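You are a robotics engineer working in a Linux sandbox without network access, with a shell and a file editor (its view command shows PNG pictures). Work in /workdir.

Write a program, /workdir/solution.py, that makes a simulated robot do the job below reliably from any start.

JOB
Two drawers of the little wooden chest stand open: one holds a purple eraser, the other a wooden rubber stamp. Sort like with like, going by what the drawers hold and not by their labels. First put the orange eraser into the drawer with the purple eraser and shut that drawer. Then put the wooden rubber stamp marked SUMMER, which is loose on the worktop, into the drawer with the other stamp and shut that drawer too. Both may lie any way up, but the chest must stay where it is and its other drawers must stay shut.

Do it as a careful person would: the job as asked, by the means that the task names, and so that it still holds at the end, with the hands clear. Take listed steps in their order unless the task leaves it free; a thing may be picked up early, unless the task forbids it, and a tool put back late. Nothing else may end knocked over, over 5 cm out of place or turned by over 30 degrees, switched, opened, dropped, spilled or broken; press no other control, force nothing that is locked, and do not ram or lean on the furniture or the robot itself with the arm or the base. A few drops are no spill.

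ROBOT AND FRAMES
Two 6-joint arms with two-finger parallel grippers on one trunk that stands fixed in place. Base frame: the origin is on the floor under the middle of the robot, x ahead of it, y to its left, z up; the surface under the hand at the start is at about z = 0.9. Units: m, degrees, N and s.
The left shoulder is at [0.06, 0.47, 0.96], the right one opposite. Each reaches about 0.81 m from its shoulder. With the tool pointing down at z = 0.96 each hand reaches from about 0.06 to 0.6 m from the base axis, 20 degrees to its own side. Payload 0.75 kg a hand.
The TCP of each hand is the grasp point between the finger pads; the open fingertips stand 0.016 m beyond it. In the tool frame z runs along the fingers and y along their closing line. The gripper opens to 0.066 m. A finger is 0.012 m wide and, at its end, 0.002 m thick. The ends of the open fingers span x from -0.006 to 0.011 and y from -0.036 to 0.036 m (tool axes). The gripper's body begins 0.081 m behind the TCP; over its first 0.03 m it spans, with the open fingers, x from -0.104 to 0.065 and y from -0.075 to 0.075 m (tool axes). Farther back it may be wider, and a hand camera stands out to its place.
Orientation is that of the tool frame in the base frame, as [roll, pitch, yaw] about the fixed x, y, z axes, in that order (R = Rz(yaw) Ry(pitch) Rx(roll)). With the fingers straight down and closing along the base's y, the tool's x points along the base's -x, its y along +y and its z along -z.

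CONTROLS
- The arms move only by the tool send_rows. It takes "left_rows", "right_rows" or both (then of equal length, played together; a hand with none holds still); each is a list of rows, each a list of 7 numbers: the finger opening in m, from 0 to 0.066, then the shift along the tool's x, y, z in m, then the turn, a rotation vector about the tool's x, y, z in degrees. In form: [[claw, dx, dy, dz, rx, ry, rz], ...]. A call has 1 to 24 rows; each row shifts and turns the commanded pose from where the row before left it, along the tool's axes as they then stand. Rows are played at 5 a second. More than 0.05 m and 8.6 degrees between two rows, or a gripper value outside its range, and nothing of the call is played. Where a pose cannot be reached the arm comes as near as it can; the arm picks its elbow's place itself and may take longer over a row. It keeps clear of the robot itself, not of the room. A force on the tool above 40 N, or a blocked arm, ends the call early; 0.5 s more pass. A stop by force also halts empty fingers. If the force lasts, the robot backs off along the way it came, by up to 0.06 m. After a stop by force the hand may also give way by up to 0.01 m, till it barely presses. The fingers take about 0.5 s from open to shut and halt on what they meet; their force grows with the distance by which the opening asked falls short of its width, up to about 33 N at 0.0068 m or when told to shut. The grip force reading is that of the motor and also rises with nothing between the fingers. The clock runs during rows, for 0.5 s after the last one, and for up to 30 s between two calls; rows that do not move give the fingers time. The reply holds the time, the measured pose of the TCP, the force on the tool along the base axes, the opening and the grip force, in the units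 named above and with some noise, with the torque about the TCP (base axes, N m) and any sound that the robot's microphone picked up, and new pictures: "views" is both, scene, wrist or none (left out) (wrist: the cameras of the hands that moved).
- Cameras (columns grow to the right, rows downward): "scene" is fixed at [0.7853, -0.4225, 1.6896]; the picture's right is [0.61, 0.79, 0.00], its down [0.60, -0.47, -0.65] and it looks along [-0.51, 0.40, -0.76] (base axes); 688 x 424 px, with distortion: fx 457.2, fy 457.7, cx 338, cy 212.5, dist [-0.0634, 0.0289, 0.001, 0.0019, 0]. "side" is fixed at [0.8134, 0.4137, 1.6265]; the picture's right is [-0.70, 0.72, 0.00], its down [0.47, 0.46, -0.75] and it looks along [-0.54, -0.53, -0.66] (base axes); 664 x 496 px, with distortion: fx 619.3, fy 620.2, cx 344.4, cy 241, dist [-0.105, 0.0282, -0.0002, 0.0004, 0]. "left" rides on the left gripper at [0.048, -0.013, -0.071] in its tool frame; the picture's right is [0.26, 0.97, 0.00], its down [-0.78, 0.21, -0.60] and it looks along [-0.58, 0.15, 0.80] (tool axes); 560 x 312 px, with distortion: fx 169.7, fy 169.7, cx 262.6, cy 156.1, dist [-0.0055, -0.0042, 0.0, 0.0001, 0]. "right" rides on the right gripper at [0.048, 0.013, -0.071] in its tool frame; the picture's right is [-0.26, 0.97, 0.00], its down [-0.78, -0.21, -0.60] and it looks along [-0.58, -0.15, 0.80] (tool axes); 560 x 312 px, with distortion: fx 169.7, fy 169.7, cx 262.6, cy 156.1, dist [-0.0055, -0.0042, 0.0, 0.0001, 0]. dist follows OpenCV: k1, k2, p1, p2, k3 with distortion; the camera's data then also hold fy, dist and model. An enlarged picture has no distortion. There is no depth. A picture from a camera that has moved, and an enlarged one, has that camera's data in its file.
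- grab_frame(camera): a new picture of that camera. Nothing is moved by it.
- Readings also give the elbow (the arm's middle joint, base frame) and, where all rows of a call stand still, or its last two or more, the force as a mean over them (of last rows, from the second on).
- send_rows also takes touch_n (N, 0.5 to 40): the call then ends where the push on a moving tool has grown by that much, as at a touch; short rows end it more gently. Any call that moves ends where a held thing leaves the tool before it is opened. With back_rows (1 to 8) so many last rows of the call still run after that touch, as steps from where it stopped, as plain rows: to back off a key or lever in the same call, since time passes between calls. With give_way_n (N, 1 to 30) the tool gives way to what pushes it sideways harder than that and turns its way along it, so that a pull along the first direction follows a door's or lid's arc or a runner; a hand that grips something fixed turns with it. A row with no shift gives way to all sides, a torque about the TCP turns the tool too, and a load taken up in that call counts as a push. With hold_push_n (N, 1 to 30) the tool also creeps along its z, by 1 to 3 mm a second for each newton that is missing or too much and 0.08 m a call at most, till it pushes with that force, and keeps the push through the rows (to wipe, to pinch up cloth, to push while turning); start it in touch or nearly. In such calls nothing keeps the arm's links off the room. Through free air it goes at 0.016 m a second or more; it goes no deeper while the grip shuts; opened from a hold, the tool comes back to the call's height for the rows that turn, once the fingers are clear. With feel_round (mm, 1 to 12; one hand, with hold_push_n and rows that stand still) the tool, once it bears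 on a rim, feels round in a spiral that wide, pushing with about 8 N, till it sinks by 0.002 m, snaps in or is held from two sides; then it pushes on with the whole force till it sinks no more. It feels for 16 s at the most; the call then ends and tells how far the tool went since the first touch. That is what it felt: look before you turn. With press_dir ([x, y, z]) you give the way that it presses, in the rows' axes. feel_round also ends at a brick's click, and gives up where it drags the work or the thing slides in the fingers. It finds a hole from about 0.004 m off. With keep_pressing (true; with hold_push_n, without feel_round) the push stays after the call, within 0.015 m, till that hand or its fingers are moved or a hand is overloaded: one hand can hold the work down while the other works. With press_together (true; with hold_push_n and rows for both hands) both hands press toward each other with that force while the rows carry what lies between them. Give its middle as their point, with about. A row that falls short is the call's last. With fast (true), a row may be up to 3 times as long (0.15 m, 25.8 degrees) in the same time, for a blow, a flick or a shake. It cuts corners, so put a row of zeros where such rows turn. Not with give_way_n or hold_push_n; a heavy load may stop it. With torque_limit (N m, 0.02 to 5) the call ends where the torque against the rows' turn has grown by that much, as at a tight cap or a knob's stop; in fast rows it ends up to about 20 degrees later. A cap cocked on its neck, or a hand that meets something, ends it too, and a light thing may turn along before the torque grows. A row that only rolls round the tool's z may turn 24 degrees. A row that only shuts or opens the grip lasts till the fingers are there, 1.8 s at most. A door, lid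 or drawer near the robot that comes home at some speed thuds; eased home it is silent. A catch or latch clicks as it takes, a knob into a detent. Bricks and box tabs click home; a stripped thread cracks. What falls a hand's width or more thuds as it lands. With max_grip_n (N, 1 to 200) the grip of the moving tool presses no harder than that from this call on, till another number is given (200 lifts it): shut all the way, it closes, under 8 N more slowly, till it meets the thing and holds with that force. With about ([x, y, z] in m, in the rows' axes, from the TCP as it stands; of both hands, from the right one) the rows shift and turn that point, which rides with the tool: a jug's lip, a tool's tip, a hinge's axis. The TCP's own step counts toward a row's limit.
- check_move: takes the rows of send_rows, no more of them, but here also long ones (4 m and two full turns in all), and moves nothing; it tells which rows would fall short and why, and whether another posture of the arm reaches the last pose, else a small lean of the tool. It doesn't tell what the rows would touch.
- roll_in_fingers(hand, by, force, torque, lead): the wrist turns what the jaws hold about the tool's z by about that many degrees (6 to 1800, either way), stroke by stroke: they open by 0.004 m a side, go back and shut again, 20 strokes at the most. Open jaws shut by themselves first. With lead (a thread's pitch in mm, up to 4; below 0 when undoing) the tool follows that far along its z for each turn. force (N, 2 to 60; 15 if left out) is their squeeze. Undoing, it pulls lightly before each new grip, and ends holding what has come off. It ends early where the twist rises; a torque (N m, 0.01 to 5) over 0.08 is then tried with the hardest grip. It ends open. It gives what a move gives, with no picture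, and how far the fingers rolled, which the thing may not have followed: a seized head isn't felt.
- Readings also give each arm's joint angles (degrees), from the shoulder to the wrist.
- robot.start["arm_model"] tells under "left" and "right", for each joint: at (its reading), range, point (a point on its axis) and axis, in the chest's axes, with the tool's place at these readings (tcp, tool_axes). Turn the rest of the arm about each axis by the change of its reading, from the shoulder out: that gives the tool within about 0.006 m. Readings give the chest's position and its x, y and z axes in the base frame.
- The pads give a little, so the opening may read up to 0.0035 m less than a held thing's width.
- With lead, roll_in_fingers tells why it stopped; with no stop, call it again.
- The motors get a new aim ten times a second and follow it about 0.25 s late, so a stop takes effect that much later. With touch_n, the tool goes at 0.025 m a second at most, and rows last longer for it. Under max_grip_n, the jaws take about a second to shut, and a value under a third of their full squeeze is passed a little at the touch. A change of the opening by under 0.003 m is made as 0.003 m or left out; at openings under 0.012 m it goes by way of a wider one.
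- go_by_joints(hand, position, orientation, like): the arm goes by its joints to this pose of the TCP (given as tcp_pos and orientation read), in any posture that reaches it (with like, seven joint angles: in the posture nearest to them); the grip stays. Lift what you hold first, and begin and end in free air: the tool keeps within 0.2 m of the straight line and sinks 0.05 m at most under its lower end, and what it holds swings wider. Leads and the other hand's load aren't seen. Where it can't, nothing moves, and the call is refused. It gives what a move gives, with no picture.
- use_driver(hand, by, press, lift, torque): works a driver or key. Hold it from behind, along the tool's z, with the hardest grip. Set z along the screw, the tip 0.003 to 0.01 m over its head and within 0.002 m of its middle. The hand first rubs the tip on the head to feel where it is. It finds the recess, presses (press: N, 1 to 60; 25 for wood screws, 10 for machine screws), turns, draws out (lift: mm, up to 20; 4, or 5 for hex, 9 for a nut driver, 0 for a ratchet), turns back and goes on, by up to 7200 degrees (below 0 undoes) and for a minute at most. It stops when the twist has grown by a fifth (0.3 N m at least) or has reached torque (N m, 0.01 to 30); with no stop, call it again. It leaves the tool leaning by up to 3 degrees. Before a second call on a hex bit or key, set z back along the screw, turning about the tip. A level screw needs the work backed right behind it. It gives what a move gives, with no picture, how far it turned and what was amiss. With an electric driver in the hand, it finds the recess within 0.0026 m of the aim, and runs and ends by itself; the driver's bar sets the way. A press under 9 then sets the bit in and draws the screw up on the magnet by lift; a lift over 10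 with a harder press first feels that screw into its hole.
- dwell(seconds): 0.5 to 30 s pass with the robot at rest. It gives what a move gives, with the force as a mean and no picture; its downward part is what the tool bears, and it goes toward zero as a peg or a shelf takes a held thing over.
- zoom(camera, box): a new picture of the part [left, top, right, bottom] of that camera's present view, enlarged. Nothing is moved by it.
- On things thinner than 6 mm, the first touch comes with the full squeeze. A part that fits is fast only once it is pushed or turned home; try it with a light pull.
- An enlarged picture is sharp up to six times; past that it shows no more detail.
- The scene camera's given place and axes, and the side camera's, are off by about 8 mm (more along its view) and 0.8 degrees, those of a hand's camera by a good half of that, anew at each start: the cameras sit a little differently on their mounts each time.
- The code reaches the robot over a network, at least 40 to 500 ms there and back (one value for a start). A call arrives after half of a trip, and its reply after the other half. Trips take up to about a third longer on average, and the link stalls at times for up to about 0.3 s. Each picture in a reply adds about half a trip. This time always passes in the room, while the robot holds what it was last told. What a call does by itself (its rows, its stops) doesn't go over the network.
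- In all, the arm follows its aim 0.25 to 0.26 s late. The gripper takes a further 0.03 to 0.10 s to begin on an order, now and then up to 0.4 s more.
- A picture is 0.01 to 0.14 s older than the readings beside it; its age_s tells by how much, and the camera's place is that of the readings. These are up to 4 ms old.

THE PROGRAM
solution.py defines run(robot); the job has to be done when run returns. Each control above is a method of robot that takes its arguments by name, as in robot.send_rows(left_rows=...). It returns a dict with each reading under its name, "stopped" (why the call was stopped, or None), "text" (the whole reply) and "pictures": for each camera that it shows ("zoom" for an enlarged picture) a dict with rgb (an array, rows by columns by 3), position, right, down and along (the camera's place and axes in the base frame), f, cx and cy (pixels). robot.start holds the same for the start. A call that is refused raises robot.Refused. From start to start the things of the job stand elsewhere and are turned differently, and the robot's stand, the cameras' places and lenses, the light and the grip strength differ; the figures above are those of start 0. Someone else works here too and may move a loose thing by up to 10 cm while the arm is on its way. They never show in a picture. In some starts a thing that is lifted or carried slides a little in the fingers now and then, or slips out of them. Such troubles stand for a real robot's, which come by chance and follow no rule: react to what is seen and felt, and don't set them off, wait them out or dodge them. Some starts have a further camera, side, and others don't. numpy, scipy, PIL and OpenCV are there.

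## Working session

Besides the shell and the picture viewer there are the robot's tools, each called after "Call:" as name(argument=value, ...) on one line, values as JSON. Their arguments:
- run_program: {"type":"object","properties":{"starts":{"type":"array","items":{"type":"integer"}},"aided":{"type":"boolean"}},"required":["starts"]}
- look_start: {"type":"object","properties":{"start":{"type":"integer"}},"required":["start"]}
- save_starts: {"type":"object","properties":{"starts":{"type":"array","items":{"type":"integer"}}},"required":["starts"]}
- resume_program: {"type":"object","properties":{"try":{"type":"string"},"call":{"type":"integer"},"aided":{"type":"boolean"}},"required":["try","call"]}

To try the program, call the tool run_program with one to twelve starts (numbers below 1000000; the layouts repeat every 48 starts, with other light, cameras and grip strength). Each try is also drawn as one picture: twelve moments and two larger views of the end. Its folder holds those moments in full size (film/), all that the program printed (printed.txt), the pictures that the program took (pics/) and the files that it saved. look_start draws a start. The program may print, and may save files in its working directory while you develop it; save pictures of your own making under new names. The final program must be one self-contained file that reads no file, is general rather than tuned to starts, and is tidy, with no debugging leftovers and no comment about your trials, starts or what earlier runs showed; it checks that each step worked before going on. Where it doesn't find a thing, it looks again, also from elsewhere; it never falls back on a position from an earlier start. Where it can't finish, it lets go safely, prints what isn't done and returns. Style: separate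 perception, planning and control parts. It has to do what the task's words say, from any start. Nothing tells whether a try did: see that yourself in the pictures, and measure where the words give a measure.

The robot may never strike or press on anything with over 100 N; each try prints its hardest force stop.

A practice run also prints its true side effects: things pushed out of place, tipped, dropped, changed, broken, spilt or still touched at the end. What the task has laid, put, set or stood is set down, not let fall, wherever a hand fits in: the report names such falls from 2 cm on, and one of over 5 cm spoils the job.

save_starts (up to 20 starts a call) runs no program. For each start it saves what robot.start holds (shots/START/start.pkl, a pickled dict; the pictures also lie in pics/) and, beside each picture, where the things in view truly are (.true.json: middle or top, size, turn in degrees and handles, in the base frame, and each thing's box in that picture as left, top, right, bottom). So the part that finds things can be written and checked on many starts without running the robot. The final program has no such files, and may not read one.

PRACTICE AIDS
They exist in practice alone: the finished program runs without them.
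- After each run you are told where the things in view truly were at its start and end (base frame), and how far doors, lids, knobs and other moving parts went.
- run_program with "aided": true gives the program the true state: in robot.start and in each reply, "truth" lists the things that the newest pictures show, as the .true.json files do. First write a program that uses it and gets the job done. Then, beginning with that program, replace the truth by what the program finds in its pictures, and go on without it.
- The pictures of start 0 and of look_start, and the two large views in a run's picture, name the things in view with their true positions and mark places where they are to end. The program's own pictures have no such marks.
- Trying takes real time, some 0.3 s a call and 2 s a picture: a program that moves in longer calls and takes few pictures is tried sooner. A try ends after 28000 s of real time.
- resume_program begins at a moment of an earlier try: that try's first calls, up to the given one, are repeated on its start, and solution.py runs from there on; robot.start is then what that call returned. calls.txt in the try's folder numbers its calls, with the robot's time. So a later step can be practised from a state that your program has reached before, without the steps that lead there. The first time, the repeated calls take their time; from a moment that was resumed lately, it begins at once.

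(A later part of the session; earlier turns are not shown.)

```bash
cd /workdir && cat parts/70_job.py
```

```text
# =============================================================================
# The job
# =============================================================================

class Hold:
    """A thing in a hand. held is its pose in the tool frame, and taken what that was at first."""

    def __init__(self, arm, thing, frame):
        self.arm, self.thing = arm, thing
        self.held = self.taken = inverse(arm.tool) @ frame
        self.roll, self.half = thing.upright(frame)

    @property
    def grip(self):
        """The tool's pose in the frame of the thing as it lay upright."""
        return inverse(self.held @ self.roll)

    @property
    def frame(self):
        return self.arm.tool @ self.held

    def is_gripped(self):
        return -5 * MM < self.arm.width - 2 * self.half[1] < 4 * MM


class Job:
    WORKTOP = ((0.15, 0.75), (-0.9, 0.9))
    TRIES = 12

    def __init__(self, robot):
        self.arms = {hand: Arm(robot, hand) for hand in HANDS}
        self.cameras = {hand: HandCamera(robot, arm) for hand, arm in self.arms.items()}
        self.fixed = [FixedCamera(robot, name) for name in robot.start["pictures"] if name not in HANDS]
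        self.chest, self.columns = None, {}
        self.places = {}                               # the pose of each thing that is known to lie somewhere
        self.hold = None
        self.active = None                             # the arm that isn't parked
        self.way_back = []                             # poses that lead it out of a tight place, the last one first

    # ---- moving ----

    def room(self, without=None):
        return Room(self.chest, [(thing, frame) for thing, frame in self.places.items() if thing is not without])

    def travel(self, arm, tool, without=None):
        """Takes an arm through free air, after parking the other one."""
        if self.active not in (None, arm):
            self.park()
        load = np.zeros((0, 3))
        if self.hold:
            load = carry(self.hold.held, box_frame_points(self.hold.thing.box(), 8 * MM))
        route = plan_route(arm.kinematics, self.room(without), arm.joints, arm.kinematics.inverse(tool),
                           max(arm.opening, arm.width), load)
        if route is None:
            raise Setback("no free way was found")
        self.active = arm
        arm.follow(route, 0.02 if self.hold else 0.035)

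    def park(self):
        if self.active:
            self.travel(self.active, pose(self.active.nominal.shoulder + [0.2, 0, 0.2]) @ turn("y", -10) @ DOWN)
            self.active = None

    def enter(self, arm, tool, step=0.01):
        """Goes straight into a tight place, and remembers the way back."""
        self.way_back.append(arm.tool)
        arm.line(tool, step)

    def withdraw(self):
        while self.way_back:
            self.active.line(self.way_back.pop())

    def point_at(self, target, distance, lean, azimuth, arms=None):
        """Brings a hand's camera to look at a place; gives the camera."""
        plans = {arm: plan_look(arm.kinematics, self.room(), target, distance, lean, azimuth)
                 for arm in arms or self.arms.values()}
        arm = max(plans, key=lambda arm: plans[arm][0] + 2 * (arm is self.active))
        if plans[arm][0] < -20:
            raise Setback("no hand can look there")
        arm.opening = Gripper.OPEN
        self.travel(arm, plans[arm][1])
        return self.cameras[arm.hand]

    def persist(self, step, *arguments):
        """Tries a step till it works, getting clear after each setback."""
        for attempt in range(self.TRIES):
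            try:
                if attempt:
                    self.recover()
                return step(attempt, *arguments)
            except Setback as setback:
                print(f"Trying again: {setback}.")
                reason = setback
        raise Failure(reason)

    def recover(self):
        if self.hold and not self.hold.is_gripped():
            self.hold = None
        if self.active:
            self.withdraw()
            self.active.reset_aim()

    # ---- looking ----

    def prepare(self, arm):
        """Finds the hand's camera on its mount, with the fingers held up against the room's far side."""
        self.active = arm
        arm.reset_aim()
        for azimuth in (-20, 0, -35, 20):
            arm.opening = Gripper.OPEN
            self.travel(arm, shift(0.45, 0.33 * arm.side, 1.2) @ turn("z", azimuth * arm.side) @ turn("y", -65) @ DOWN)
            if self.cameras[arm.hand].find_mount():
                break
        self.park()

    def viewpoints(self):
        """Cameras to search with, one after the other: the one at hand, the fixed ones, then the hands' from elsewhere."""
        if self.active:
            yield self.cameras[self.active.hand]
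        self.park()
        yield from self.fixed
        places = [((0.42, y, TABLE_Z), 0.27, 20, 0) for y in (0.1, -0.2, 0.4, -0.55, 0.7)]
        if self.chest:
            before = carry(self.chest.frame, [(-0.06, 0, 0)])[0]
            places = [(before, 0.2, 45, azimuth) for azimuth in (0, 50, -50)] + places
        for place in places:
            try:
                yield self.point_at(*place)
            except Setback:
                self.recover()

    def survey(self):
        for camera in self.viewpoints():
            self.chest = find_chest(camera)
            if self.chest:
                break
        else:
            raise Failure("the chest wasn't found")
        self.persist(self.inspect)

    def inspect(self, attempt):
        """Sees how far the drawers stand out and what they hold."""
        middle = carry(self.chest.frame, [(-0.03, Chest.COLUMNS[np.argsort(self.chest.out)[1:]].mean(), 0.08)])[0]
        camera = self.point_at(middle, 0.15, (35, 28, 45)[attempt % 3], (0, 25, -25, 0)[attempt % 4])
        view = camera.look(self.chest.corners(0.02))
        if not register(camera, view, self.chest):
            raise Setback("the chest doesn't show well")
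        outs = [drawer_out(view, self.chest, column) for column in range(3)]
        self.chest.out = [old if new is None else new for old, new in zip(self.chest.out, outs)]
        view = camera.look(np.concatenate([self.chest.corners(0.01, k) for k in np.argsort(self.chest.out)[1:]]))
        register(camera, view, self.chest)
        residents = find_residents(camera, view, self.chest)
        if not residents:
            raise Setback("what the drawers hold doesn't show well")
        for thing, (column, frame) in residents.items():
            self.columns[thing], self.places[thing] = column, frame

    def locate(self, thing):
        for camera in self.viewpoints():
            register(camera, camera.look(self.chest.corners(0.04)), self.chest)
            frame = find_thing(camera, camera.look(), thing, self.chest, self.WORKTOP, TABLE_Z)
            if frame is not None:
                return frame
        raise Failure(f"the {thing.name} wasn't found")

    def sight(self, camera, thing, loose):
        """Looks again at a thing from close by, and at the chest if that is near."""
        frame = self.places.pop(thing)
        if Room(self.chest).distance(frame[None], thing.corners)[0] < 50:
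            register(camera, camera.look(self.chest.corners(0.02)), self.chest)
        view = camera.look(carry(frame, box_corners(thing.box(0.02 + 2 * loose * MM))))
        frame = fit_thing(camera, view, thing, self.chest, [frame], ((0.3, 0.3, loose), (loose, loose, 0.3)))
        if frame is None:
            raise Setback(f"the {thing.name} isn't where it was")
        self.places[thing] = frame

    def check_grip(self):
        if not self.hold.is_gripped():
            raise Setback(f"the {self.hold.thing.name} isn't in the hand")

    def look_past_hold(self, points):
        """Corrects the holding arm by the chest's edges about these points; tells whether they were found."""
        camera = self.cameras[self.hold.arm.hand]
        view = camera.look(points)
        return register(camera, view, self.chest, view.behind(self.hold.frame, [self.hold.thing.box(2 * MM)]))

    def watch_hold(self):
        """Looks at the held thing; gives how far it has slid in the fingers, or None if it doesn't show well."""
        self.check_grip()
        hold, camera = self.hold, self.cameras[self.hold.arm.hand]
        view = camera.look(carry(hold.frame, box_corners(hold.thing.box(0.015))))
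        held = find_held(camera, view, hold.thing, [hold.held, hold.taken], view.behind(self.chest.frame, self.chest.solids()))
        if held is None:
            return None
        slid = np.linalg.norm(carry(held, hold.thing.corners) - carry(hold.held, hold.thing.corners), axis=1).max()
        hold.held = held
        return slid

    # ---- picking and putting ----

    def berth(self, resident, half):
        corners = carry(inverse(self.chest.frame) @ self.places[resident], resident.corners)
        return Berth(self.chest, self.columns[resident], corners, half)

    def plan_pick(self, thing, resident, may_stage):
        """The arm, the grasp and its row for the next move of a thing; and where to set it down first, if at all."""
        roll, half = thing.upright(self.places[thing])
        frame, room, grasp, berth = self.places[thing] @ roll, self.room(thing), Grasp(half), self.berth(resident, half)

        def best(plan):
            return max(((*plan(arm), arm) for arm in self.arms.values()), key=lambda result: result[0])

        score, row, arm = best(lambda arm: plan_stowing(arm.kinematics, room, grasp, berth, frame))
        if score < 2.5 and (may_stage or score < -3):
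            ideal, last_row, last_arm = best(lambda arm: plan_stowing(arm.kinematics, room, grasp, berth, None))
            if ideal > score + 0.8:
                def staging(arm):
                    def more(x, frames):
                        grips = grasp.tools(x)
                        taking = grasp.either_way(arm.kinematics, room, np.broadcast_to(frame, grips.shape), grips)[0]
                        again = grasp.either_way(last_arm.kinematics, room, frames, grasp.tools(last_row[None]))[0]
                        return taking + again - grasp.cost(x)
                    return plan_staging(arm.kinematics, room, self.chest, grasp, grasp.tools, grasp.bounds, more)

                value, spot, staging_row, staging_arm = best(staging)
                if value > min(score - ideal, -3):
                    return staging_arm, grasp, staging_row, spot
        if score < -3:
            raise Failure(f"no hand can take the {thing.name} to its drawer")
        return arm, grasp, row, None

    def pick(self, thing, arm, grasp, row):
        camera, roll, room = self.cameras[arm.hand], thing.upright(self.places[thing])[0], self.room(thing)
        grip = grasp.tools(row[None])
        planned, flip = grasp.either_way(arm.kinematics, room, (self.places[thing] @ roll)[None], grip)

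        def tool():
            frame = self.places[thing] @ roll @ flip
            if grasp.on_level(arm.kinematics, room, frame, frame @ grip)[0] < planned[0] - 3:
                raise Setback(f"the {thing.name} lies otherwise than it seemed to")
            return (frame @ grip)[0]

        arm.opening = grasp.opening
        self.travel(arm, backed(tool(), grasp.STAND_OFF))
        self.sight(camera, thing, 8)
        self.enter(arm, backed(tool(), 0.028), 0.015)
        arm.settle(backed(tool(), 0.028), 2 * MM)
        self.sight(camera, thing, 2)
        self.enter(arm, tool(), 0.006)
        arm.settle(tool(), 1.5 * MM)
        arm.grip(0)
        hold = Hold(arm, thing, self.places.pop(thing))
        hold.roll = roll @ flip[0]
        if not hold.is_gripped():
            arm.grip(grasp.opening)
            raise Setback(f"the fingers missed the {thing.name}")
        self.hold = hold
        clearances, ways = grasp.ways_out(room, (hold.frame @ hold.roll)[None], arm.tool[None])
        drawn_out = shift(z=3 * MM) @ pose(0.06 * ways[np.argmax(np.minimum(clearances[:, 0], [9, 8])), 0]) @ arm.tool
        self.way_back = [drawn_out, blend(shift(z=3 * MM) @ arm.tool, drawn_out, 0.1)]
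        self.withdraw()

    def let_go(self, opening):
        hold, self.hold = self.hold, None
        hold.arm.grip(opening)
        self.places[hold.thing] = hold.frame
        self.withdraw()

    def set_down(self, spot=None):
        """Sets the held thing down on the free worktop."""
        hold, arm, grasp = self.hold, self.hold.arm, Grasp(self.hold.half)
        if spot is None:
            spot = plan_staging(arm.kinematics, self.room(), self.chest, grasp, lambda x: hold.grip, [], lambda x, f: 0)[1]
        self.travel(arm, backed(spot @ hold.grip, 0.05))
        self.watch_hold()
        self.look_past_hold(None)
        tool = shift(z=2.5 * MM) @ spot @ hold.grip
        self.enter(arm, tool, 0.006)
        arm.settle(tool, 2 * MM)
        self.let_go(grasp.opening)

    def put_in(self, resident):
        """Lowers the held thing into the resident's drawer, looking at every stage, and lets go."""
        hold, arm, column = self.hold, self.hold.arm, self.columns[resident]
        berth = self.berth(resident, hold.half)
        if self.watch_hold() is None:
            print(f"The {hold.thing.name} doesn't show well in the hand.")
        score, row = plan_release(arm.kinematics, self.room(), berth, hold.grip)
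        if score < -2:
            self.set_down()
            raise Setback(f"the {hold.thing.name} sat badly in the hand")
        frame = berth.poses(row[None])
        rise, drawer = berth.rise(frame)[0], self.chest.corners(0.025, column)

        def tool(share):
            return shift(z=share * rise) @ self.chest.frame @ frame[0] @ hold.grip

        self.travel(arm, shift(-0.08) @ tool(1.15))
        self.check_grip()
        self.look_past_hold(drawer)
        for share in (1.1, 0.85):
            self.enter(arm, tool(share), 0.01)
            if (self.watch_hold() or 0) > 3 * MM:
                raise Setback(f"the {hold.thing.name} slid in the fingers")
            if not self.look_past_hold(drawer):
                raise Setback("the drawer doesn't show well")
        arm.settle(tool(0.85), 1.1 * MM)
        for share in (0.4, 0):
            self.enter(arm, tool(share), 0.005)
            self.check_grip()
            self.look_past_hold(drawer)
            arm.settle(tool(share), 1.3 * MM)
            if arm.miss(tool(share)) > 4 * MM:
                raise Setback("the hand didn't come to its place in the drawer")
        self.way_back = [shift(z=rise) @ arm.tool]
        self.let_go(berth.release)

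    def lies_in_drawer(self, thing, resident):
        """Looks whether a thing that was let go in the resident's drawer lies in it, below the rim."""
        column, frame = self.columns[resident], self.places.pop(thing)
        flat = shift(*frame[:2, 3], TABLE_Z + Chest.FLOOR) @ turn("z", heading(frame))
        guesses = [shift(z=-7 * MM) @ frame] + [flat @ shift(z=thing.upright(rest)[1][2]) @ rest for rest in thing.rests]
        middle = self.chest.corners(0, column).mean(0)
        for lean, azimuth in ((20, 0), (25, 40), (25, -40)):
            camera = self.point_at(middle, 0.12, lean, azimuth)
            view = camera.look(self.chest.corners(0.025, column))
            if register(camera, view, self.chest):
                frame = fit_thing(camera, view, thing, self.chest, guesses, ((8, 8, 8), (4, 4, 3)), in_drawer=True)
                if frame is not None:
                    self.places[thing] = frame
                    return carry(inverse(self.chest.frame) @ frame, thing.corners)[:, 2].max() < Chest.CEILING - MM
        return False

    def stow(self, attempt, thing, resident):
        for round_ in range(3):
            if not self.hold:
                if thing not in self.places:
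                    self.places[thing] = self.locate(thing)
                arm, grasp, row, spot = self.plan_pick(thing, resident, may_stage=round_ == 0)
                self.pick(thing, arm, grasp, row)
                if spot is not None:
                    self.set_down(spot)
                    continue
            self.put_in(resident)
            if self.lies_in_drawer(thing, resident):
                return
            break
        raise Setback(f"the {thing.name} isn't in its drawer")

    # ---- shutting ----

    def measure_drawer(self, column):
        """Looks how far a drawer stands out."""
        front = carry(self.chest.frame, [(-self.chest.out[column], Chest.COLUMNS[column], Chest.KNOB_Z)])[0]
        for lean, azimuth in ((25, 0), (35, 30), (35, -30)):
            camera = self.point_at(front, 0.09, lean, azimuth)
            if follow_chest(camera, camera.look(self.chest.corners(0.02)), self.chest, column):
                out = drawer_out(camera.look(self.chest.corners(0.01, column)), self.chest, column)
                if out is not None:
                    self.chest.out[column] = out
                    return out
        raise Setback("the drawer's front doesn't show well")

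    def shut(self, attempt, column):
        """Takes a drawer by its knob and pushes it home, bearing down on it so that the chest doesn't slide."""
        opening = 2 * Chest.KNOB_RADIUS + 20 * MM
        plans = {arm: plan_push(arm.kinematics, self.chest, column, opening) for arm in self.arms.values()}
        arm = max(plans, key=lambda arm: plans[arm][0] + 0.5 * (arm is self.active))
        camera, home, out = self.cameras[arm.hand], plans[arm][1], self.chest.out[column]

        def tool(out):
            return self.chest.frame @ shift(-out) @ home

        arm.opening = opening
        self.travel(arm, backed(tool(out), 0.04))
        register(camera, camera.look(self.chest.corners(0.02)), self.chest)
        self.enter(arm, tool(out))
        arm.settle(tool(out), 1.5 * MM)
        arm.grip(0)
        home = shift(out) @ inverse(self.chest.frame) @ arm.tool
        lead = 0
        for _ in range(12):
            goal = max(out - 0.02, 6 * MM) if out > 9 * MM else -1 * MM
            force = self.chest.frame[:3, :3] @ [3.5, 0, -min(0.7 / (out + 0.013), 14)]
            arm.push(tool(out - lead), tool(goal - lead), force, 4 * MM if goal > 0 else 0.6 * MM)
            follow_chest(camera, camera.look(self.chest.corners(0.02)), self.chest, column)
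            out = self.chest.out[column] = max(home[0, 3] - (inverse(self.chest.frame) @ arm.tool)[0, 3], 0)
            if goal < 0 and out < 1 * MM:
                break
            lead = np.clip(lead + out - goal, -4 * MM, 4 * MM)
        arm.push(tool(out), tool(out + 0.1 * MM), np.zeros(3), 1 * MM)
        arm.grip(opening)
        self.way_back = [backed(tool(0), 0.04)]
        self.withdraw()
        if self.measure_drawer(column) > 1.2 * MM:
            raise Setback("the drawer isn't shut")

    # ---- the whole ----

    def run(self):
        steps = [(ORANGE_ERASER, PURPLE_ERASER), (LOOSE_STAMP, OTHER_STAMP)]
        left = [text for thing, resident in steps
                for text in (f"put the {thing.name} with the {resident.name}", f"shut the {resident.name}'s drawer")]
        try:
            for arm in self.arms.values():
                self.prepare(arm)
            self.survey()
            for thing, resident in steps:
                self.persist(self.stow, thing, resident)
                print("Done:", left.pop(0))
                del self.places[thing], self.places[resident]
                self.persist(self.shut, self.columns[resident])
                print("Done:", left.pop(0))
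        except (Failure, Setback) as failure:
            print(f"Giving up, as {failure}. Not done: {'; '.join(left)}.")
        self.persist(self.finish)

    def finish(self, attempt):
        self.recover()
        if self.hold:
            self.set_down()
        self.park()


def run(robot):
    Job(robot).run()
```

```bash
cd /workdir && cat parts/60_control.py dev/x_push.py
```

```text
# =============================================================================
# Control
# =============================================================================

class Arm:
    """Moves one arm by its joints, making up for their friction."""

    ROW_SHIFT, ROW_TURN, ROWS = 0.045, 8 * DEG, 24
    COMPLIANCE = 1.6 * MM                              # for each newton, upward or round the shoulder

    def __init__(self, robot, hand):
        self.robot, self.hand = robot, hand
        self.nominal = Kinematics(robot.start, hand)   # as the robot reckons
        self.kinematics = Kinematics(robot.start, hand)  # as the pictures show
        self.side = np.sign(self.nominal.shoulder[1])
        # Each joint's reading less its aim, after it has risen and after it has fallen.
        self.lag = np.array([[-0.3, -1.5, -0.3, -0.3, -0.3, -0.3], [0.3, 0.6, 0.4, 0.3, 0.3, 0.3]]) * DEG
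        self.opening = Gripper.OPEN
        self.note(robot.start)
        self.aim = self.joints

    def note(self, reply):
        self.reply = reply
        angles = Rotation.from_euler("xyz", reply[self.hand + "_orientation"], degrees=True)
        self.joints = self.nominal.inverse(pose(reply[self.hand + "_tcp_pos"], angles.as_matrix()))
        self.width = reply[self.hand + "_grip_width"]

    @property
    def tool(self):
        return self.kinematics.forward(self.joints)

    def steps(self, start, end, shift_limit, turn_limit):
        """Equal steps of the joints from start to end, none longer than the limits."""
        poses = self.nominal.forward(np.linspace(start, end, 9))
        longest = np.max([gap(a, b) for a, b in zip(poses, poses[1:])], axis=0) * 8
        count = int(max(longest[0] / shift_limit, longest[1] / turn_limit)) + 1
        return list(np.linspace(start, end, count + 1)[1:])

    def play(self, aims, rest):
        """Sends the rows that take the motors through these aims and then rest."""
        path = [self.aim]
        for aim in aims:
            path += self.steps(path[-1], aim, self.ROW_SHIFT, self.ROW_TURN)
        path += [path[-1]] * rest
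        poses = self.nominal.forward(np.array(path))
        moves = inverse(poses[:-1]) @ poses[1:]
        rows = np.c_[np.full(len(moves), self.opening), moves[:, :3, 3], log_rotation(moves[:, :3, :3]) / DEG]
        for k in range(0, len(rows), self.ROWS):
            self.note(self.robot.send_rows(**{self.hand + "_rows": rows[k:k + self.ROWS].tolist()}))
            self.aim = path[min(k + self.ROWS, len(rows))]
            if self.reply["stopped"] or np.abs(self.joints - self.aim).max() > 8 * DEG:
                self.aim = self.joints
                raise Setback(f"the {self.hand} arm was stopped ({self.reply['stopped']})")

    def reset_aim(self):
        """Makes the commanded pose known, by commanding the present one outright. Only in free air."""
        position, orientation = (self.reply[self.hand + name] for name in ("_tcp_pos", "_orientation"))
        self.aim = self.joints
        try:
            self.note(self.robot.go_by_joints(hand=self.hand, position=position, orientation=orientation))
        except self.robot.Refused as refusal:
            print(f"The {self.hand} arm keeps its aim: {refusal}")

    def follow(self, path, step=0.03):
        """Goes through these joint positions in rows of this length, leading each joint by its lag."""
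        at, aims, sense = self.joints, [self.aim], np.zeros(6)
        for goal in path:
            moving = np.abs(goal - at) > 0.06 * DEG
            sense = np.where(moving, np.sign(goal - at), sense)
            lag = np.where(sense > 0, self.lag[0], self.lag[1])
            aims += [np.where(moving, q - lag, aims[-1]) for q in self.steps(at, goal, step, step / 0.03 * 7 * DEG)]
            at = np.where(moving, goal, at)
        self.play(aims[1:], 1)
        for lag, way in zip(self.lag, (1, -1)):
            lag += np.where(sense == way, 0.5 * (self.joints - self.aim - lag), 0)

    def line(self, tool, step=0.01):
        """Goes to a pose in a straight line."""
        start = self.tool
        count = int(gap(start, tool)[0] / 0.012) + 1
        joints = self.kinematics.inverse(np.array([blend(start, tool, (k + 1) / count) for k in range(count)]))
        if self.kinematics.room(joints).min() < -6:
            raise Setback(f"the {self.hand} arm can't reach")
        self.follow(joints, step)

    def push(self, start, end, force, step):
        """Goes from one pose to another while bearing on something with about this force."""
        radial = unit((end[:3, 3] - self.nominal.shoulder) * [1, 1, 0])
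        give = pose(self.COMPLIANCE * (force - radial * (radial @ force)))
        first, last = (self.kinematics.inverse(give @ tool) for tool in (start, end))
        lag = np.where(last > first, self.lag[0], self.lag[1])
        self.play([q - lag for q in [first, *self.steps(first, last, step, 2 * DEG)]], 2)

    def miss(self, tool):
        """How far the fingertips are from where this pose has them, with height counting less."""
        error = carry(self.tool, Gripper.TIP[None]) - carry(tool, Gripper.TIP[None])
        return np.linalg.norm(error * [1, 1, 0.6])

    def settle(self, tool, within):
        for _ in range(5):
            if self.miss(tool) < within:
                break
            self.line(tool)

    def grip(self, opening):
        self.opening = opening
        self.play([], 4)



def _tr():
    c=_R.truth['trim chest'];d=[round(t['now']*1000,1) for n,t in sorted(((n,t) for n,t in _R.truth.items() if 'now' in t and t['centre'][2]>.94),key=lambda p:p[1]['centre'][1])]
    return f"{d[:2]} ch{np.array(c['centre'])*1000} y{c['yaw']:.0f} t{c['tilt']}"
_op=Arm.push;_P=[]
def _push(self,a,b,F,st):
    _op(self,a,b,F,st);_P.append((self,a,b,F,st,np.array(self.reply[self.hand+'_force'])))
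    _p('X',_tr(),'ff',F,'e',(self.tool-b)[:3,3]*1000,'F',_P[-1][5],f'w{self.width*1000:.1f} was{_J[0].chest.out[_C[0]]*1000:.1f}')
Arm.push=_push;_C=[0]
def _jrun(self):
    for arm in self.arms.values():self.prepare(arm)
    self.survey();self.places={}
    for column in (0,1):
        _C[0]=column;del _P[:]
        try:self.shut(0,column)
        except Setback as s:_p('X setback',s)
        _p('X measured',self.chest.out[column]*1000,_tr())
        arm=_P[0][0];arm.opening=0;self.travel(arm,_P[0][1]);o=[]
        for _,a,b,F,st,f in _P[:2]:
            _op(arm,a,b,F*[1,1,0],st);o.append(f-arm.reply[arm.hand+'_force'])
        _p('X loaded-free',*o);arm.line(backed(arm.tool,.02))
    self.park()
Job.run=_jrun
```

```bash
cd /workdir && cat parts/10_geometry.py parts/20_models.py parts/25_kinematics.py
```

```text
"""Sorts the eraser and the stamp into the chest's open drawers and shuts them.

Parts: geometry, models, perception, planning, control, the job.
Lengths are in m and poses are 4x4 matrices. Angles are in radians, except for those given to turn().
"""
import cv2
import numpy as np
from scipy.linalg import block_diag
from scipy.spatial.transform import Rotation

MM = 1e-3
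DEG = np.pi / 180
HANDS = ("left", "right")
TABLE_Z = 0.9
UP = np.array([0.0, 0.0, 1.0])


class Setback(Exception):
    """A step didn't work this time, and may be tried again."""


class Failure(Exception):
    """A step could not be done."""


# =============================================================================
# Geometry
# =============================================================================

def unit(v):
    v = np.asarray(v, float)
    return v / np.maximum(np.linalg.norm(v, axis=-1, keepdims=True), 1e-12)


def exp_rotation(vector):
    vector = np.asarray(vector, float)
    return Rotation.from_rotvec(vector.reshape(-1, 3)).as_matrix().reshape(vector.shape + (3,))


def log_rotation(matrix):
    return Rotation.from_matrix(matrix).as_rotvec()


def pose(position=(0, 0, 0), rotation=np.eye(3)):
    """The pose, or stack of poses, with this position and rotation."""
    position, rotation = np.asarray(position, float), np.asarray(rotation, float)
    result = np.zeros(np.broadcast_shapes(position.shape[:-1], rotation.shape[:-2]) + (4, 4))
    result[..., :3, :3], result[..., :3, 3], result[..., 3, 3] = rotation, position, 1
    return result


def turn(axis, degrees):
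    """The pose, or stack of poses, that turns about the axis "x", "y" or "z"."""
    angle = np.asarray(degrees, float)[..., None] * DEG
    return pose(rotation=exp_rotation(angle * np.eye(3)["xyz".index(axis)]))


def shift(x=0.0, y=0.0, z=0.0):
    return pose(np.stack(np.broadcast_arrays(x, y, z), -1))


def inverse(frame):
    return np.linalg.inv(frame)


def carry(frame, points):
    """Points given in a frame (or in each of a stack of frames), in the frame's parent."""
    return np.asarray(points) @ np.swapaxes(frame[..., :3, :3], -1, -2) + frame[..., None, :3, 3]


def heading(frame):
    """The direction of the frame's x axis seen from above, in degrees."""
    return np.arctan2(frame[..., 1, 0], frame[..., 0, 0]) / DEG


def gap(a, b):
    """The distance and the angle between two poses."""
    return np.linalg.norm(a[:3, 3] - b[:3, 3]), np.linalg.norm(log_rotation(a[:3, :3].T @ b[:3, :3]))


def blend(a, b, share):
    """The pose that lies this share of the way from a to b."""
    rotation = a[:3, :3] @ exp_rotation(share * log_rotation(a[:3, :3].T @ b[:3, :3]))
    return pose(a[:3, 3] + share * (b[:3, 3] - a[:3, 3]), rotation)


def twist_between(a, b):
    """The twist (rotation vector, shift of the origin) that takes the pose a to a pose b near it."""
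    rotation = log_rotation(b[:3, :3] @ a[:3, :3].T)
    return np.r_[rotation, b[:3, 3] - a[:3, 3] + np.cross(a[:3, 3], rotation)]


def twisted(frame, twist):
    """The pose that a small twist takes this one to."""
    position = frame[:3, 3] + twist[3:] + np.cross(twist[:3], frame[:3, 3])
    return pose(position, exp_rotation(twist[:3]) @ frame[:3, :3])


def twist_map(frame):
    """The matrix that gives twists in a frame as twists in its parent."""
    rotation = frame[:3, :3]
    return np.block([[rotation, np.zeros((3, 3))], [np.cross(frame[:3, 3], rotation.T).T, rotation]])


def freedom(frame, turns, shifts):
    """Ways in which something may be off, as twists: the spreads about a frame's axes (degrees) and along them (mm)."""
    return twist_map(frame) * np.r_[np.multiply(turns, DEG), np.multiply(shifts, MM)]


def ramp(values, zero, one):
    return np.clip((values - zero) / (one - zero), 0, 1)


def shrunk(box, margin):
    """A box [low corner, high corner], or a stack of boxes, less a margin on every side."""
    return np.asarray(box) + np.array([[1], [-1]]) * margin


def box_corners(box):
    return np.stack(np.meshgrid(*np.transpose(box), indexing="ij"), -1).reshape(-1, 3)


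def box_frame_points(box, step):
    """Points along the twelve edges of a box."""
    low, high = np.asarray(box, float)
    axes = [np.linspace(a, b, int((b - a) / step) + 2) for a, b in zip(low, high)]
    grid = np.stack(np.meshgrid(*axes), -1).reshape(-1, 3)
    return grid[((grid == low) | (grid == high)).sum(1) >= 2]


def box_grid(box, counts):
    """Points spread through a box."""
    axes = [np.linspace(a, b, count) for a, b, count in zip(*box, counts)]
    return np.stack(np.meshgrid(*axes), -1).reshape(-1, 3)


def ray_depth(origin, rays, boxes):
    """How many of its lengths each ray goes before it enters one of the boxes."""
    if not len(boxes):
        return np.full(len(rays), np.inf)
    rays = np.where(np.abs(rays) < 1e-12, 1e-12, rays)
    crossings = (np.asarray(boxes)[None] - origin) / rays[:, None, None]
    enter, leave = crossings.min(2).max(-1), crossings.max(2).min(-1)
    return np.where((enter < leave) & (leave > 0), enter, np.inf).min(1)


def box_distance(points, boxes):
    """The distance of each point from the nearest box, below zero inside one."""
    points = np.asarray(points, np.float32)
    nearest = np.full(points.shape[:-1], np.inf, np.float32)
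    for low, high in np.asarray(boxes, np.float32):
        x, y, z = (np.abs(points[..., k] - (low[k] + high[k]) / 2) - (high[k] - low[k]) / 2 for k in range(3))
        outside = np.sqrt(np.maximum(x, 0) ** 2 + np.maximum(y, 0) ** 2 + np.maximum(z, 0) ** 2)
        nearest = np.minimum(nearest, outside + np.minimum(np.maximum(np.maximum(x, y), z), 0))
    return nearest


# =============================================================================
# Models: the shapes of the chest, the things and the hand
# =============================================================================

class Shape:
    """Solid boxes and the straight edges that show on them.

    An edge is (start, end, lit) or (start, end, lit, radius). lit points from the edge into the
    brighter face, and is zero where that isn't known. A rounded edge is given by its axis, with lit
    pointing into the body; it shows only in the outline.
    """

    def __init__(self, boxes, edges, step):
        self.boxes = np.array(boxes, float).reshape(-1, 2, 3)
        rows = []
        for start, end, lit, *radius in edges:
            span = np.subtract(end, start)
            count = max(2, int(np.linalg.norm(span) / step))
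            rows += [[*(start + span * (k + 0.5) / count), *unit(span), *unit(lit), sum(radius)] for k in range(count)]
        self.points, self.tangents, self.lit, self.radii = np.split(np.array(rows), [3, 6, 9], axis=1)

    def seen_from(self, eye):
        """The edge points that show from this place, with their tangents and lit sides."""
        outward = unit(np.cross(self.tangents, self.points - eye))
        outward *= -np.sign((outward * self.lit).sum(1, keepdims=True))
        points = self.points + self.radii * outward
        lit = np.where(self.radii > 0, -outward, self.lit)
        keep = ray_depth(eye, points - eye, shrunk(self.boxes, 0.2 * MM)) > 1
        keep &= (lit * self.lit).sum(1) >= 0.7 * (self.radii[:, 0] > 0)
        return points[keep], self.tangents[keep], lit[keep]


def rounded_edges(box, radius):
    """The twelve edges of a box with rounded edges."""
    core = shrunk(box, radius)
    corners = box_corners(core)
    return [(a, b, np.sign(core.mean(0) - a) * (a == b), radius)
            for i, a in enumerate(corners) for b in corners[:i] if (a == b).sum() == 2]


def box_edges(box):
    """The twelve edges of a box whose top is its brightest face."""
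    (x0, y0, z0), (x1, y1, z1) = box
    ring = [(x0, y0), (x1, y0), (x1, y1), (x0, y1)]
    edges = []
    for a, b in zip(ring, ring[1:] + ring[:1]):
        inward = unit([a[1] - b[1], b[0] - a[0], 0])
        edges += [((*a, z1), (*b, z1), inward), ((*a, z0), (*b, z0), UP), ((*a, z0), (*a, z1), (0, 0, 0))]
    return edges


class Chest:
    """The chest. Its frame lies mid-front at its foot, with x into it and z up."""

    BODY = np.array([[0, -120, 0], [110, 120, 104]]) * MM
    COLUMNS = np.array([-78.67, 0.0, 78.67]) * MM      # the drawers' middles along y
    HALF, WALL, TRAVEL, LENGTH = 36 * MM, 3 * MM, 75 * MM, 102 * MM
    BOTTOM, FLOOR, RIM, CEILING = 55 * MM, 58 * MM, 98 * MM, 100 * MM
    LABEL = ((-22, 82), (22, 82), (22, 94), (-22, 94))
    ROW_PITCH, KNOB_Z, KNOB_RADIUS, KNOB_LENGTH = 50 * MM, 70 * MM, 7 * MM, 17 * MM

    def __init__(self, frame, out):
        self.frame = frame
        self.out = list(out)                           # how far each top drawer stands out

    def with_out(self, column, out):
        return Chest(self.frame, self.out[:column] + [out] + self.out[column + 1:])

    def corners(self, margin=0.0, column=None):
        """The corners of the whole chest, or of a top drawer when open, in the base frame."""
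        box = np.array([(-self.TRAVEL, *self.BODY[0, 1:]), self.BODY[1]])
        if column is not None:
            box = self.with_out(column, self.TRAVEL).drawer_box(column)
        return carry(self.frame, box_corners(shrunk(box, -margin)))

    def drawer_box(self, column):
        """The part of a top drawer that stands out."""
        y = self.COLUMNS[column]
        return np.array([(-self.out[column], y - self.HALF, self.BOTTOM), (0, y + self.HALF, self.RIM)])

    def drawer_boards(self, column):
        y, front = self.COLUMNS[column], -self.out[column]
        back, inner = front + self.LENGTH, self.HALF - self.WALL
        return [((front, y - self.HALF, self.BOTTOM), (front + self.WALL, y + self.HALF, self.RIM)),
                ((front, y - self.HALF, self.BOTTOM), (back, y - inner, self.RIM)),
                ((front, y + inner, self.BOTTOM), (back, y + self.HALF, self.RIM)),
                ((front, y - self.HALF, self.BOTTOM), (back, y + self.HALF, self.FLOOR))]

    def knob_box(self, column, top_row=True):
        y, r = self.COLUMNS[column], self.KNOB_RADIUS
        front, z = (-self.out[column], self.KNOB_Z) if top_row else (0, self.KNOB_Z - self.ROW_PITCH)
        return (front - self.KNOB_LENGTH, y - r, z - r), (front, y + r, z + r)

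    def drawer_edges(self, column):
        y, front = self.COLUMNS[column], -self.out[column]
        if self.out[column] < 4 * MM:
            return self.front_edges(y, front, 0)
        w, i, behind, rim, low = self.HALF, self.HALF - self.WALL, front + self.WALL, self.RIM, self.BOTTOM
        edges = [((front, y - w, rim), (front, y + w, rim), (1, 0, 0)),
                 ((behind, y - i, rim), (behind, y + i, rim), (-1, 0, 0)),
                 ((front, y - w, low), (front, y + w, low), UP)]
        for s in (-1, 1):
            edges += [((front, y + s * w, rim), (0, y + s * w, rim), (0, -s, 0)),
                      ((behind, y + s * i, rim), (0, y + s * i, rim), (0, s, 0)),
                      ((front, y + s * w, low), (0, y + s * w, low), UP),
                      ((front, y + s * w, low), (front, y + s * w, rim), (0, 0, 0))]
        return edges

    def front_edges(self, y, x, drop):
        w, low, top = self.HALF, self.BOTTOM - drop, self.RIM - drop
        return [((x, y - w, top), (x, y + w, top), -UP), ((x, y - w, low), (x, y + w, low), UP),
                ((x, y - w, low), (x, y - w, top), (0, 1, 0)), ((x, y + w, low), (x, y + w, top), (0, -1, 0))]

    def face_edges(self, column):
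        """The edges of a top drawer's front and of its label, which show how far it stands out."""
        y, front = self.COLUMNS[column], -self.out[column]
        label = [(front, y + a * MM, z * MM) for a, z in self.LABEL]
        edges = self.front_edges(y, front, 0) + list(zip(label, label[1:] + label[:1]))
        return [(start, end, (0, 0, 0)) for start, end, *_ in edges]

    def solids(self):
        boxes = [self.BODY]
        for column in range(3):
            boxes += [self.knob_box(column), self.knob_box(column, top_row=False)]
            if self.out[column] > 1 * MM:
                boxes += self.drawer_boards(column)
        return boxes

    def shape(self):
        edges = box_edges(self.BODY)
        for column, y in enumerate(self.COLUMNS):
            edges += self.drawer_edges(column) + self.front_edges(y, 0, self.ROW_PITCH)
        return Shape(self.solids(), edges, 5 * MM)


class Thing:
    """A small block. Its frame lies in its middle, with x along its length."""

    ROUNDING = 2 * MM

    def __init__(self, name, half, shape, rolls, coloured, colour):
        self.name, self.half, self.shape = name, np.array(half) * MM, shape
        self.rests = [turn("x", roll) for roll in rolls]               # the ways in which it can lie
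        self.coloured, self.colour = np.array(coloured) * MM, colour   # the part that it is known by
        self.corners = box_corners(self.box())

    def box(self, margin=0.0):
        return shrunk([-self.half, self.half], -margin)

    def upright(self, frame):
        """The turn about its length that brings its z nearest to up, and its half sizes in that frame."""
        rolls = turn("x", np.arange(4) * 90)
        roll = rolls[np.argmax((frame @ rolls)[:, 2, 2])]
        return roll, np.abs(self.half @ roll[:3, :3])


def eraser_shape():
    sleeve = np.array([[-29.8, -11.1, -6], [8.3, 11.1, 6]]) * MM
    rubber = np.array([[-31, -11, -5.9], [31, 11, 5.9]]) * MM
    bare = np.array([[7, -11, -5.9], [31, 11, 5.9]]) * MM
    edges = [(start, end, (0, 0, 0)) for start, end, _ in box_edges(sleeve)]
    edges += [edge for edge in rounded_edges(bare, 2 * MM) if max(edge[0][0], edge[1][0]) > 20 * MM]
    edges += [edge for edge in rounded_edges(rubber, 2 * MM) if max(edge[0][0], edge[1][0]) < 0]
    return Shape([sleeve, shrunk(rubber, 0.6 * MM)], edges, 1.7 * MM)


def stamp_shape():
    wood = np.array([[-27, -14, -8.8], [27, 14, 13]]) * MM
    rubber = np.array([[-25, -12, -13], [25, 12, -8.8]]) * MM
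    label = np.array([[-22.75, -9.9, 0], [22.75, 9.9, 13]]) * MM
    return Shape([shrunk(wood, 0.75 * MM), rubber], rounded_edges(wood, 2.5 * MM) + box_edges(label)[::3], 1.7 * MM)


SLEEVE, BLOCK = [[-29, -10, -5], [8, 10, 5]], [[-26, -13, -8], [26, 13, 12]]
ORANGE_ERASER = Thing("orange eraser", (31, 11, 6), eraser_shape(), (0, 90), SLEEVE, "orange")
PURPLE_ERASER = Thing("purple eraser", (31, 11, 6), eraser_shape(), (0,), SLEEVE, "purple")
LOOSE_STAMP = Thing("SUMMER stamp", (27, 14, 13), stamp_shape(), (0, 90, 180), BLOCK, "wood")
OTHER_STAMP = Thing("other stamp", (27, 14, 13), stamp_shape(), (0,), BLOCK, "wood")


class Gripper:
    """The hand's shape in the tool frame."""

    OPEN, TIP = 0.066, np.array([3.3, 0, 16]) * MM
    BODY = np.array([[[-35, -76, -112], [28, 76, -81]], [[-104, -25, -145], [-60, 25, -95]],
                     [[-121, -25, -145], [-104, 25, -112]], [[33, -26, -92], [65, 26, -65]],
                     [[-30, -30, -215], [30, 30, -112]]]) * MM

    @staticmethod
    def section(opening, side, back):
        """The corners of a finger's cross-section this many mm from its tip: inner then outer, for low then high x."""
        x = (-1.6 - 0.362 * min(back, 70), 8.2 + 0.196 * back if back < 56 else 31)
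        y = (0.099 * back, 1.7 + min(0.449 * back, 28))
        return np.array([(a * MM, side * (opening / 2 + b * MM), Gripper.TIP[2] - back * MM) for a in x for b in y])

    @staticmethod
    def hulls(opening):
        return [np.concatenate([Gripper.section(opening, side, back) for back in part])
                for side in (-1, 1) for part in ((0, 55), (55, 62, 85))]

    @staticmethod
    def finger_points(opening):
        backs = [*range(0, 48, 4), 50, 56, 64, 74, 86]
        return np.concatenate([Gripper.section(opening, side, back) for side in (-1, 1) for back in backs])

    @staticmethod
    def outline(opening):
        """The fingers' edges as the hand's own camera sees them against something bright."""
        edges = []
        for side in (-1, 1):
            tip, near, far = (Gripper.section(opening, side, back) for back in (0, 40, 50))
            edges += [(tip[3], near[3], (0, side, 0)), (tip[0], far[0], (-1, 0, 0)),
                      (tip[0], tip[2], (0, -side, 0)), (tip[2], tip[3], (1, 0, 0))]
        return Shape([], edges, 1 * MM)


class Kinematics:
    """An arm. Its joints: heading, the upper arm's rise, the elbow's bend, and the wrist's roll, pitch and roll."""

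    LOW = np.array([-170, 14, 13, -130, 14, -170]) * DEG
    HIGH = np.array([170, 170, 160, 130, 124, 170]) * DEG
    AXES = "zyyxyx"
    SIGNS = np.array([1, -1, 1, 1, 1, 1])

    def __init__(self, start, hand):
        model = start["arm_model"][hand]
        points = np.r_[model["point"], [model["tcp"]]] @ np.array(start["chest axes"]) + start["chest position"]
        self.shoulder = points[1]
        self.upper, self.fore, self.hand = np.linalg.norm(points[[3, 5, 7]] - points[[1, 3, 5]], axis=1)
        self.end = shift(self.hand) @ turn("y", 90)
        self.error = np.zeros(9)                       # to be added to the joints' readings and the shoulder's place

    def links(self, joints):
        """The frame of each joint, once it has turned."""
        frame, frames, joints = pose(self.shoulder + self.error[6:]), [], joints + self.error[:6]
        for k, length in enumerate((0, 0, self.upper, self.fore, 0, 0)):
            frame = frame @ shift(length) @ turn(self.AXES[k], self.SIGNS[k] * joints[..., k] / DEG)
            frames.append(frame)
        return frames

    def forward(self, joints):
        return self.links(joints)[-1] @ self.end

    def twists(self, joints):
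        """The twist of the tool for each part of the error, as columns."""
        frames = self.links(joints)
        axes = np.array([sign * f[:3, "xyz".index(axis)] for f, axis, sign in zip(frames, self.AXES, self.SIGNS)])
        return np.c_[np.r_[axes.T, np.cross([f[:3, 3] for f in frames], axes).T], np.eye(6)[:, 3:]]

    def inverse(self, tool):
        """The joints for a pose or a stack of poses. Out of reach, the elbow's bend is below zero."""
        wrist = tool @ inverse(self.end)
        x, y, z = np.moveaxis(wrist[..., :3, 3] - self.shoulder - self.error[6:], -1, 0)
        cosine = (x * x + y * y + z * z - self.upper ** 2 - self.fore ** 2) / (2 * self.upper * self.fore)
        bend = np.arccos(np.clip(cosine, -1, 1))
        azimuth = np.arctan2(y, x)
        rise = np.arctan2(z, np.hypot(x, y)) + np.arctan2(self.fore * np.sin(bend), self.upper + self.fore * np.cos(bend))
        m = turn("y", (rise - bend) / DEG) @ turn("z", -azimuth / DEG) @ wrist
        joints = [azimuth, rise, bend - np.maximum(cosine - 1, 0), np.arctan2(m[..., 1, 0], -m[..., 2, 0]),
                  np.arccos(np.clip(m[..., 0, 0], -1, 1)), np.arctan2(m[..., 0, 1], m[..., 0, 2])]
        return np.stack(joints, -1) - self.error[:6]

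    def room(self, joints):
        """How far the joints are from their nearest limit, in degrees; below zero past it."""
        return np.minimum(joints - self.LOW, self.HIGH - joints).min(-1) / DEG
```

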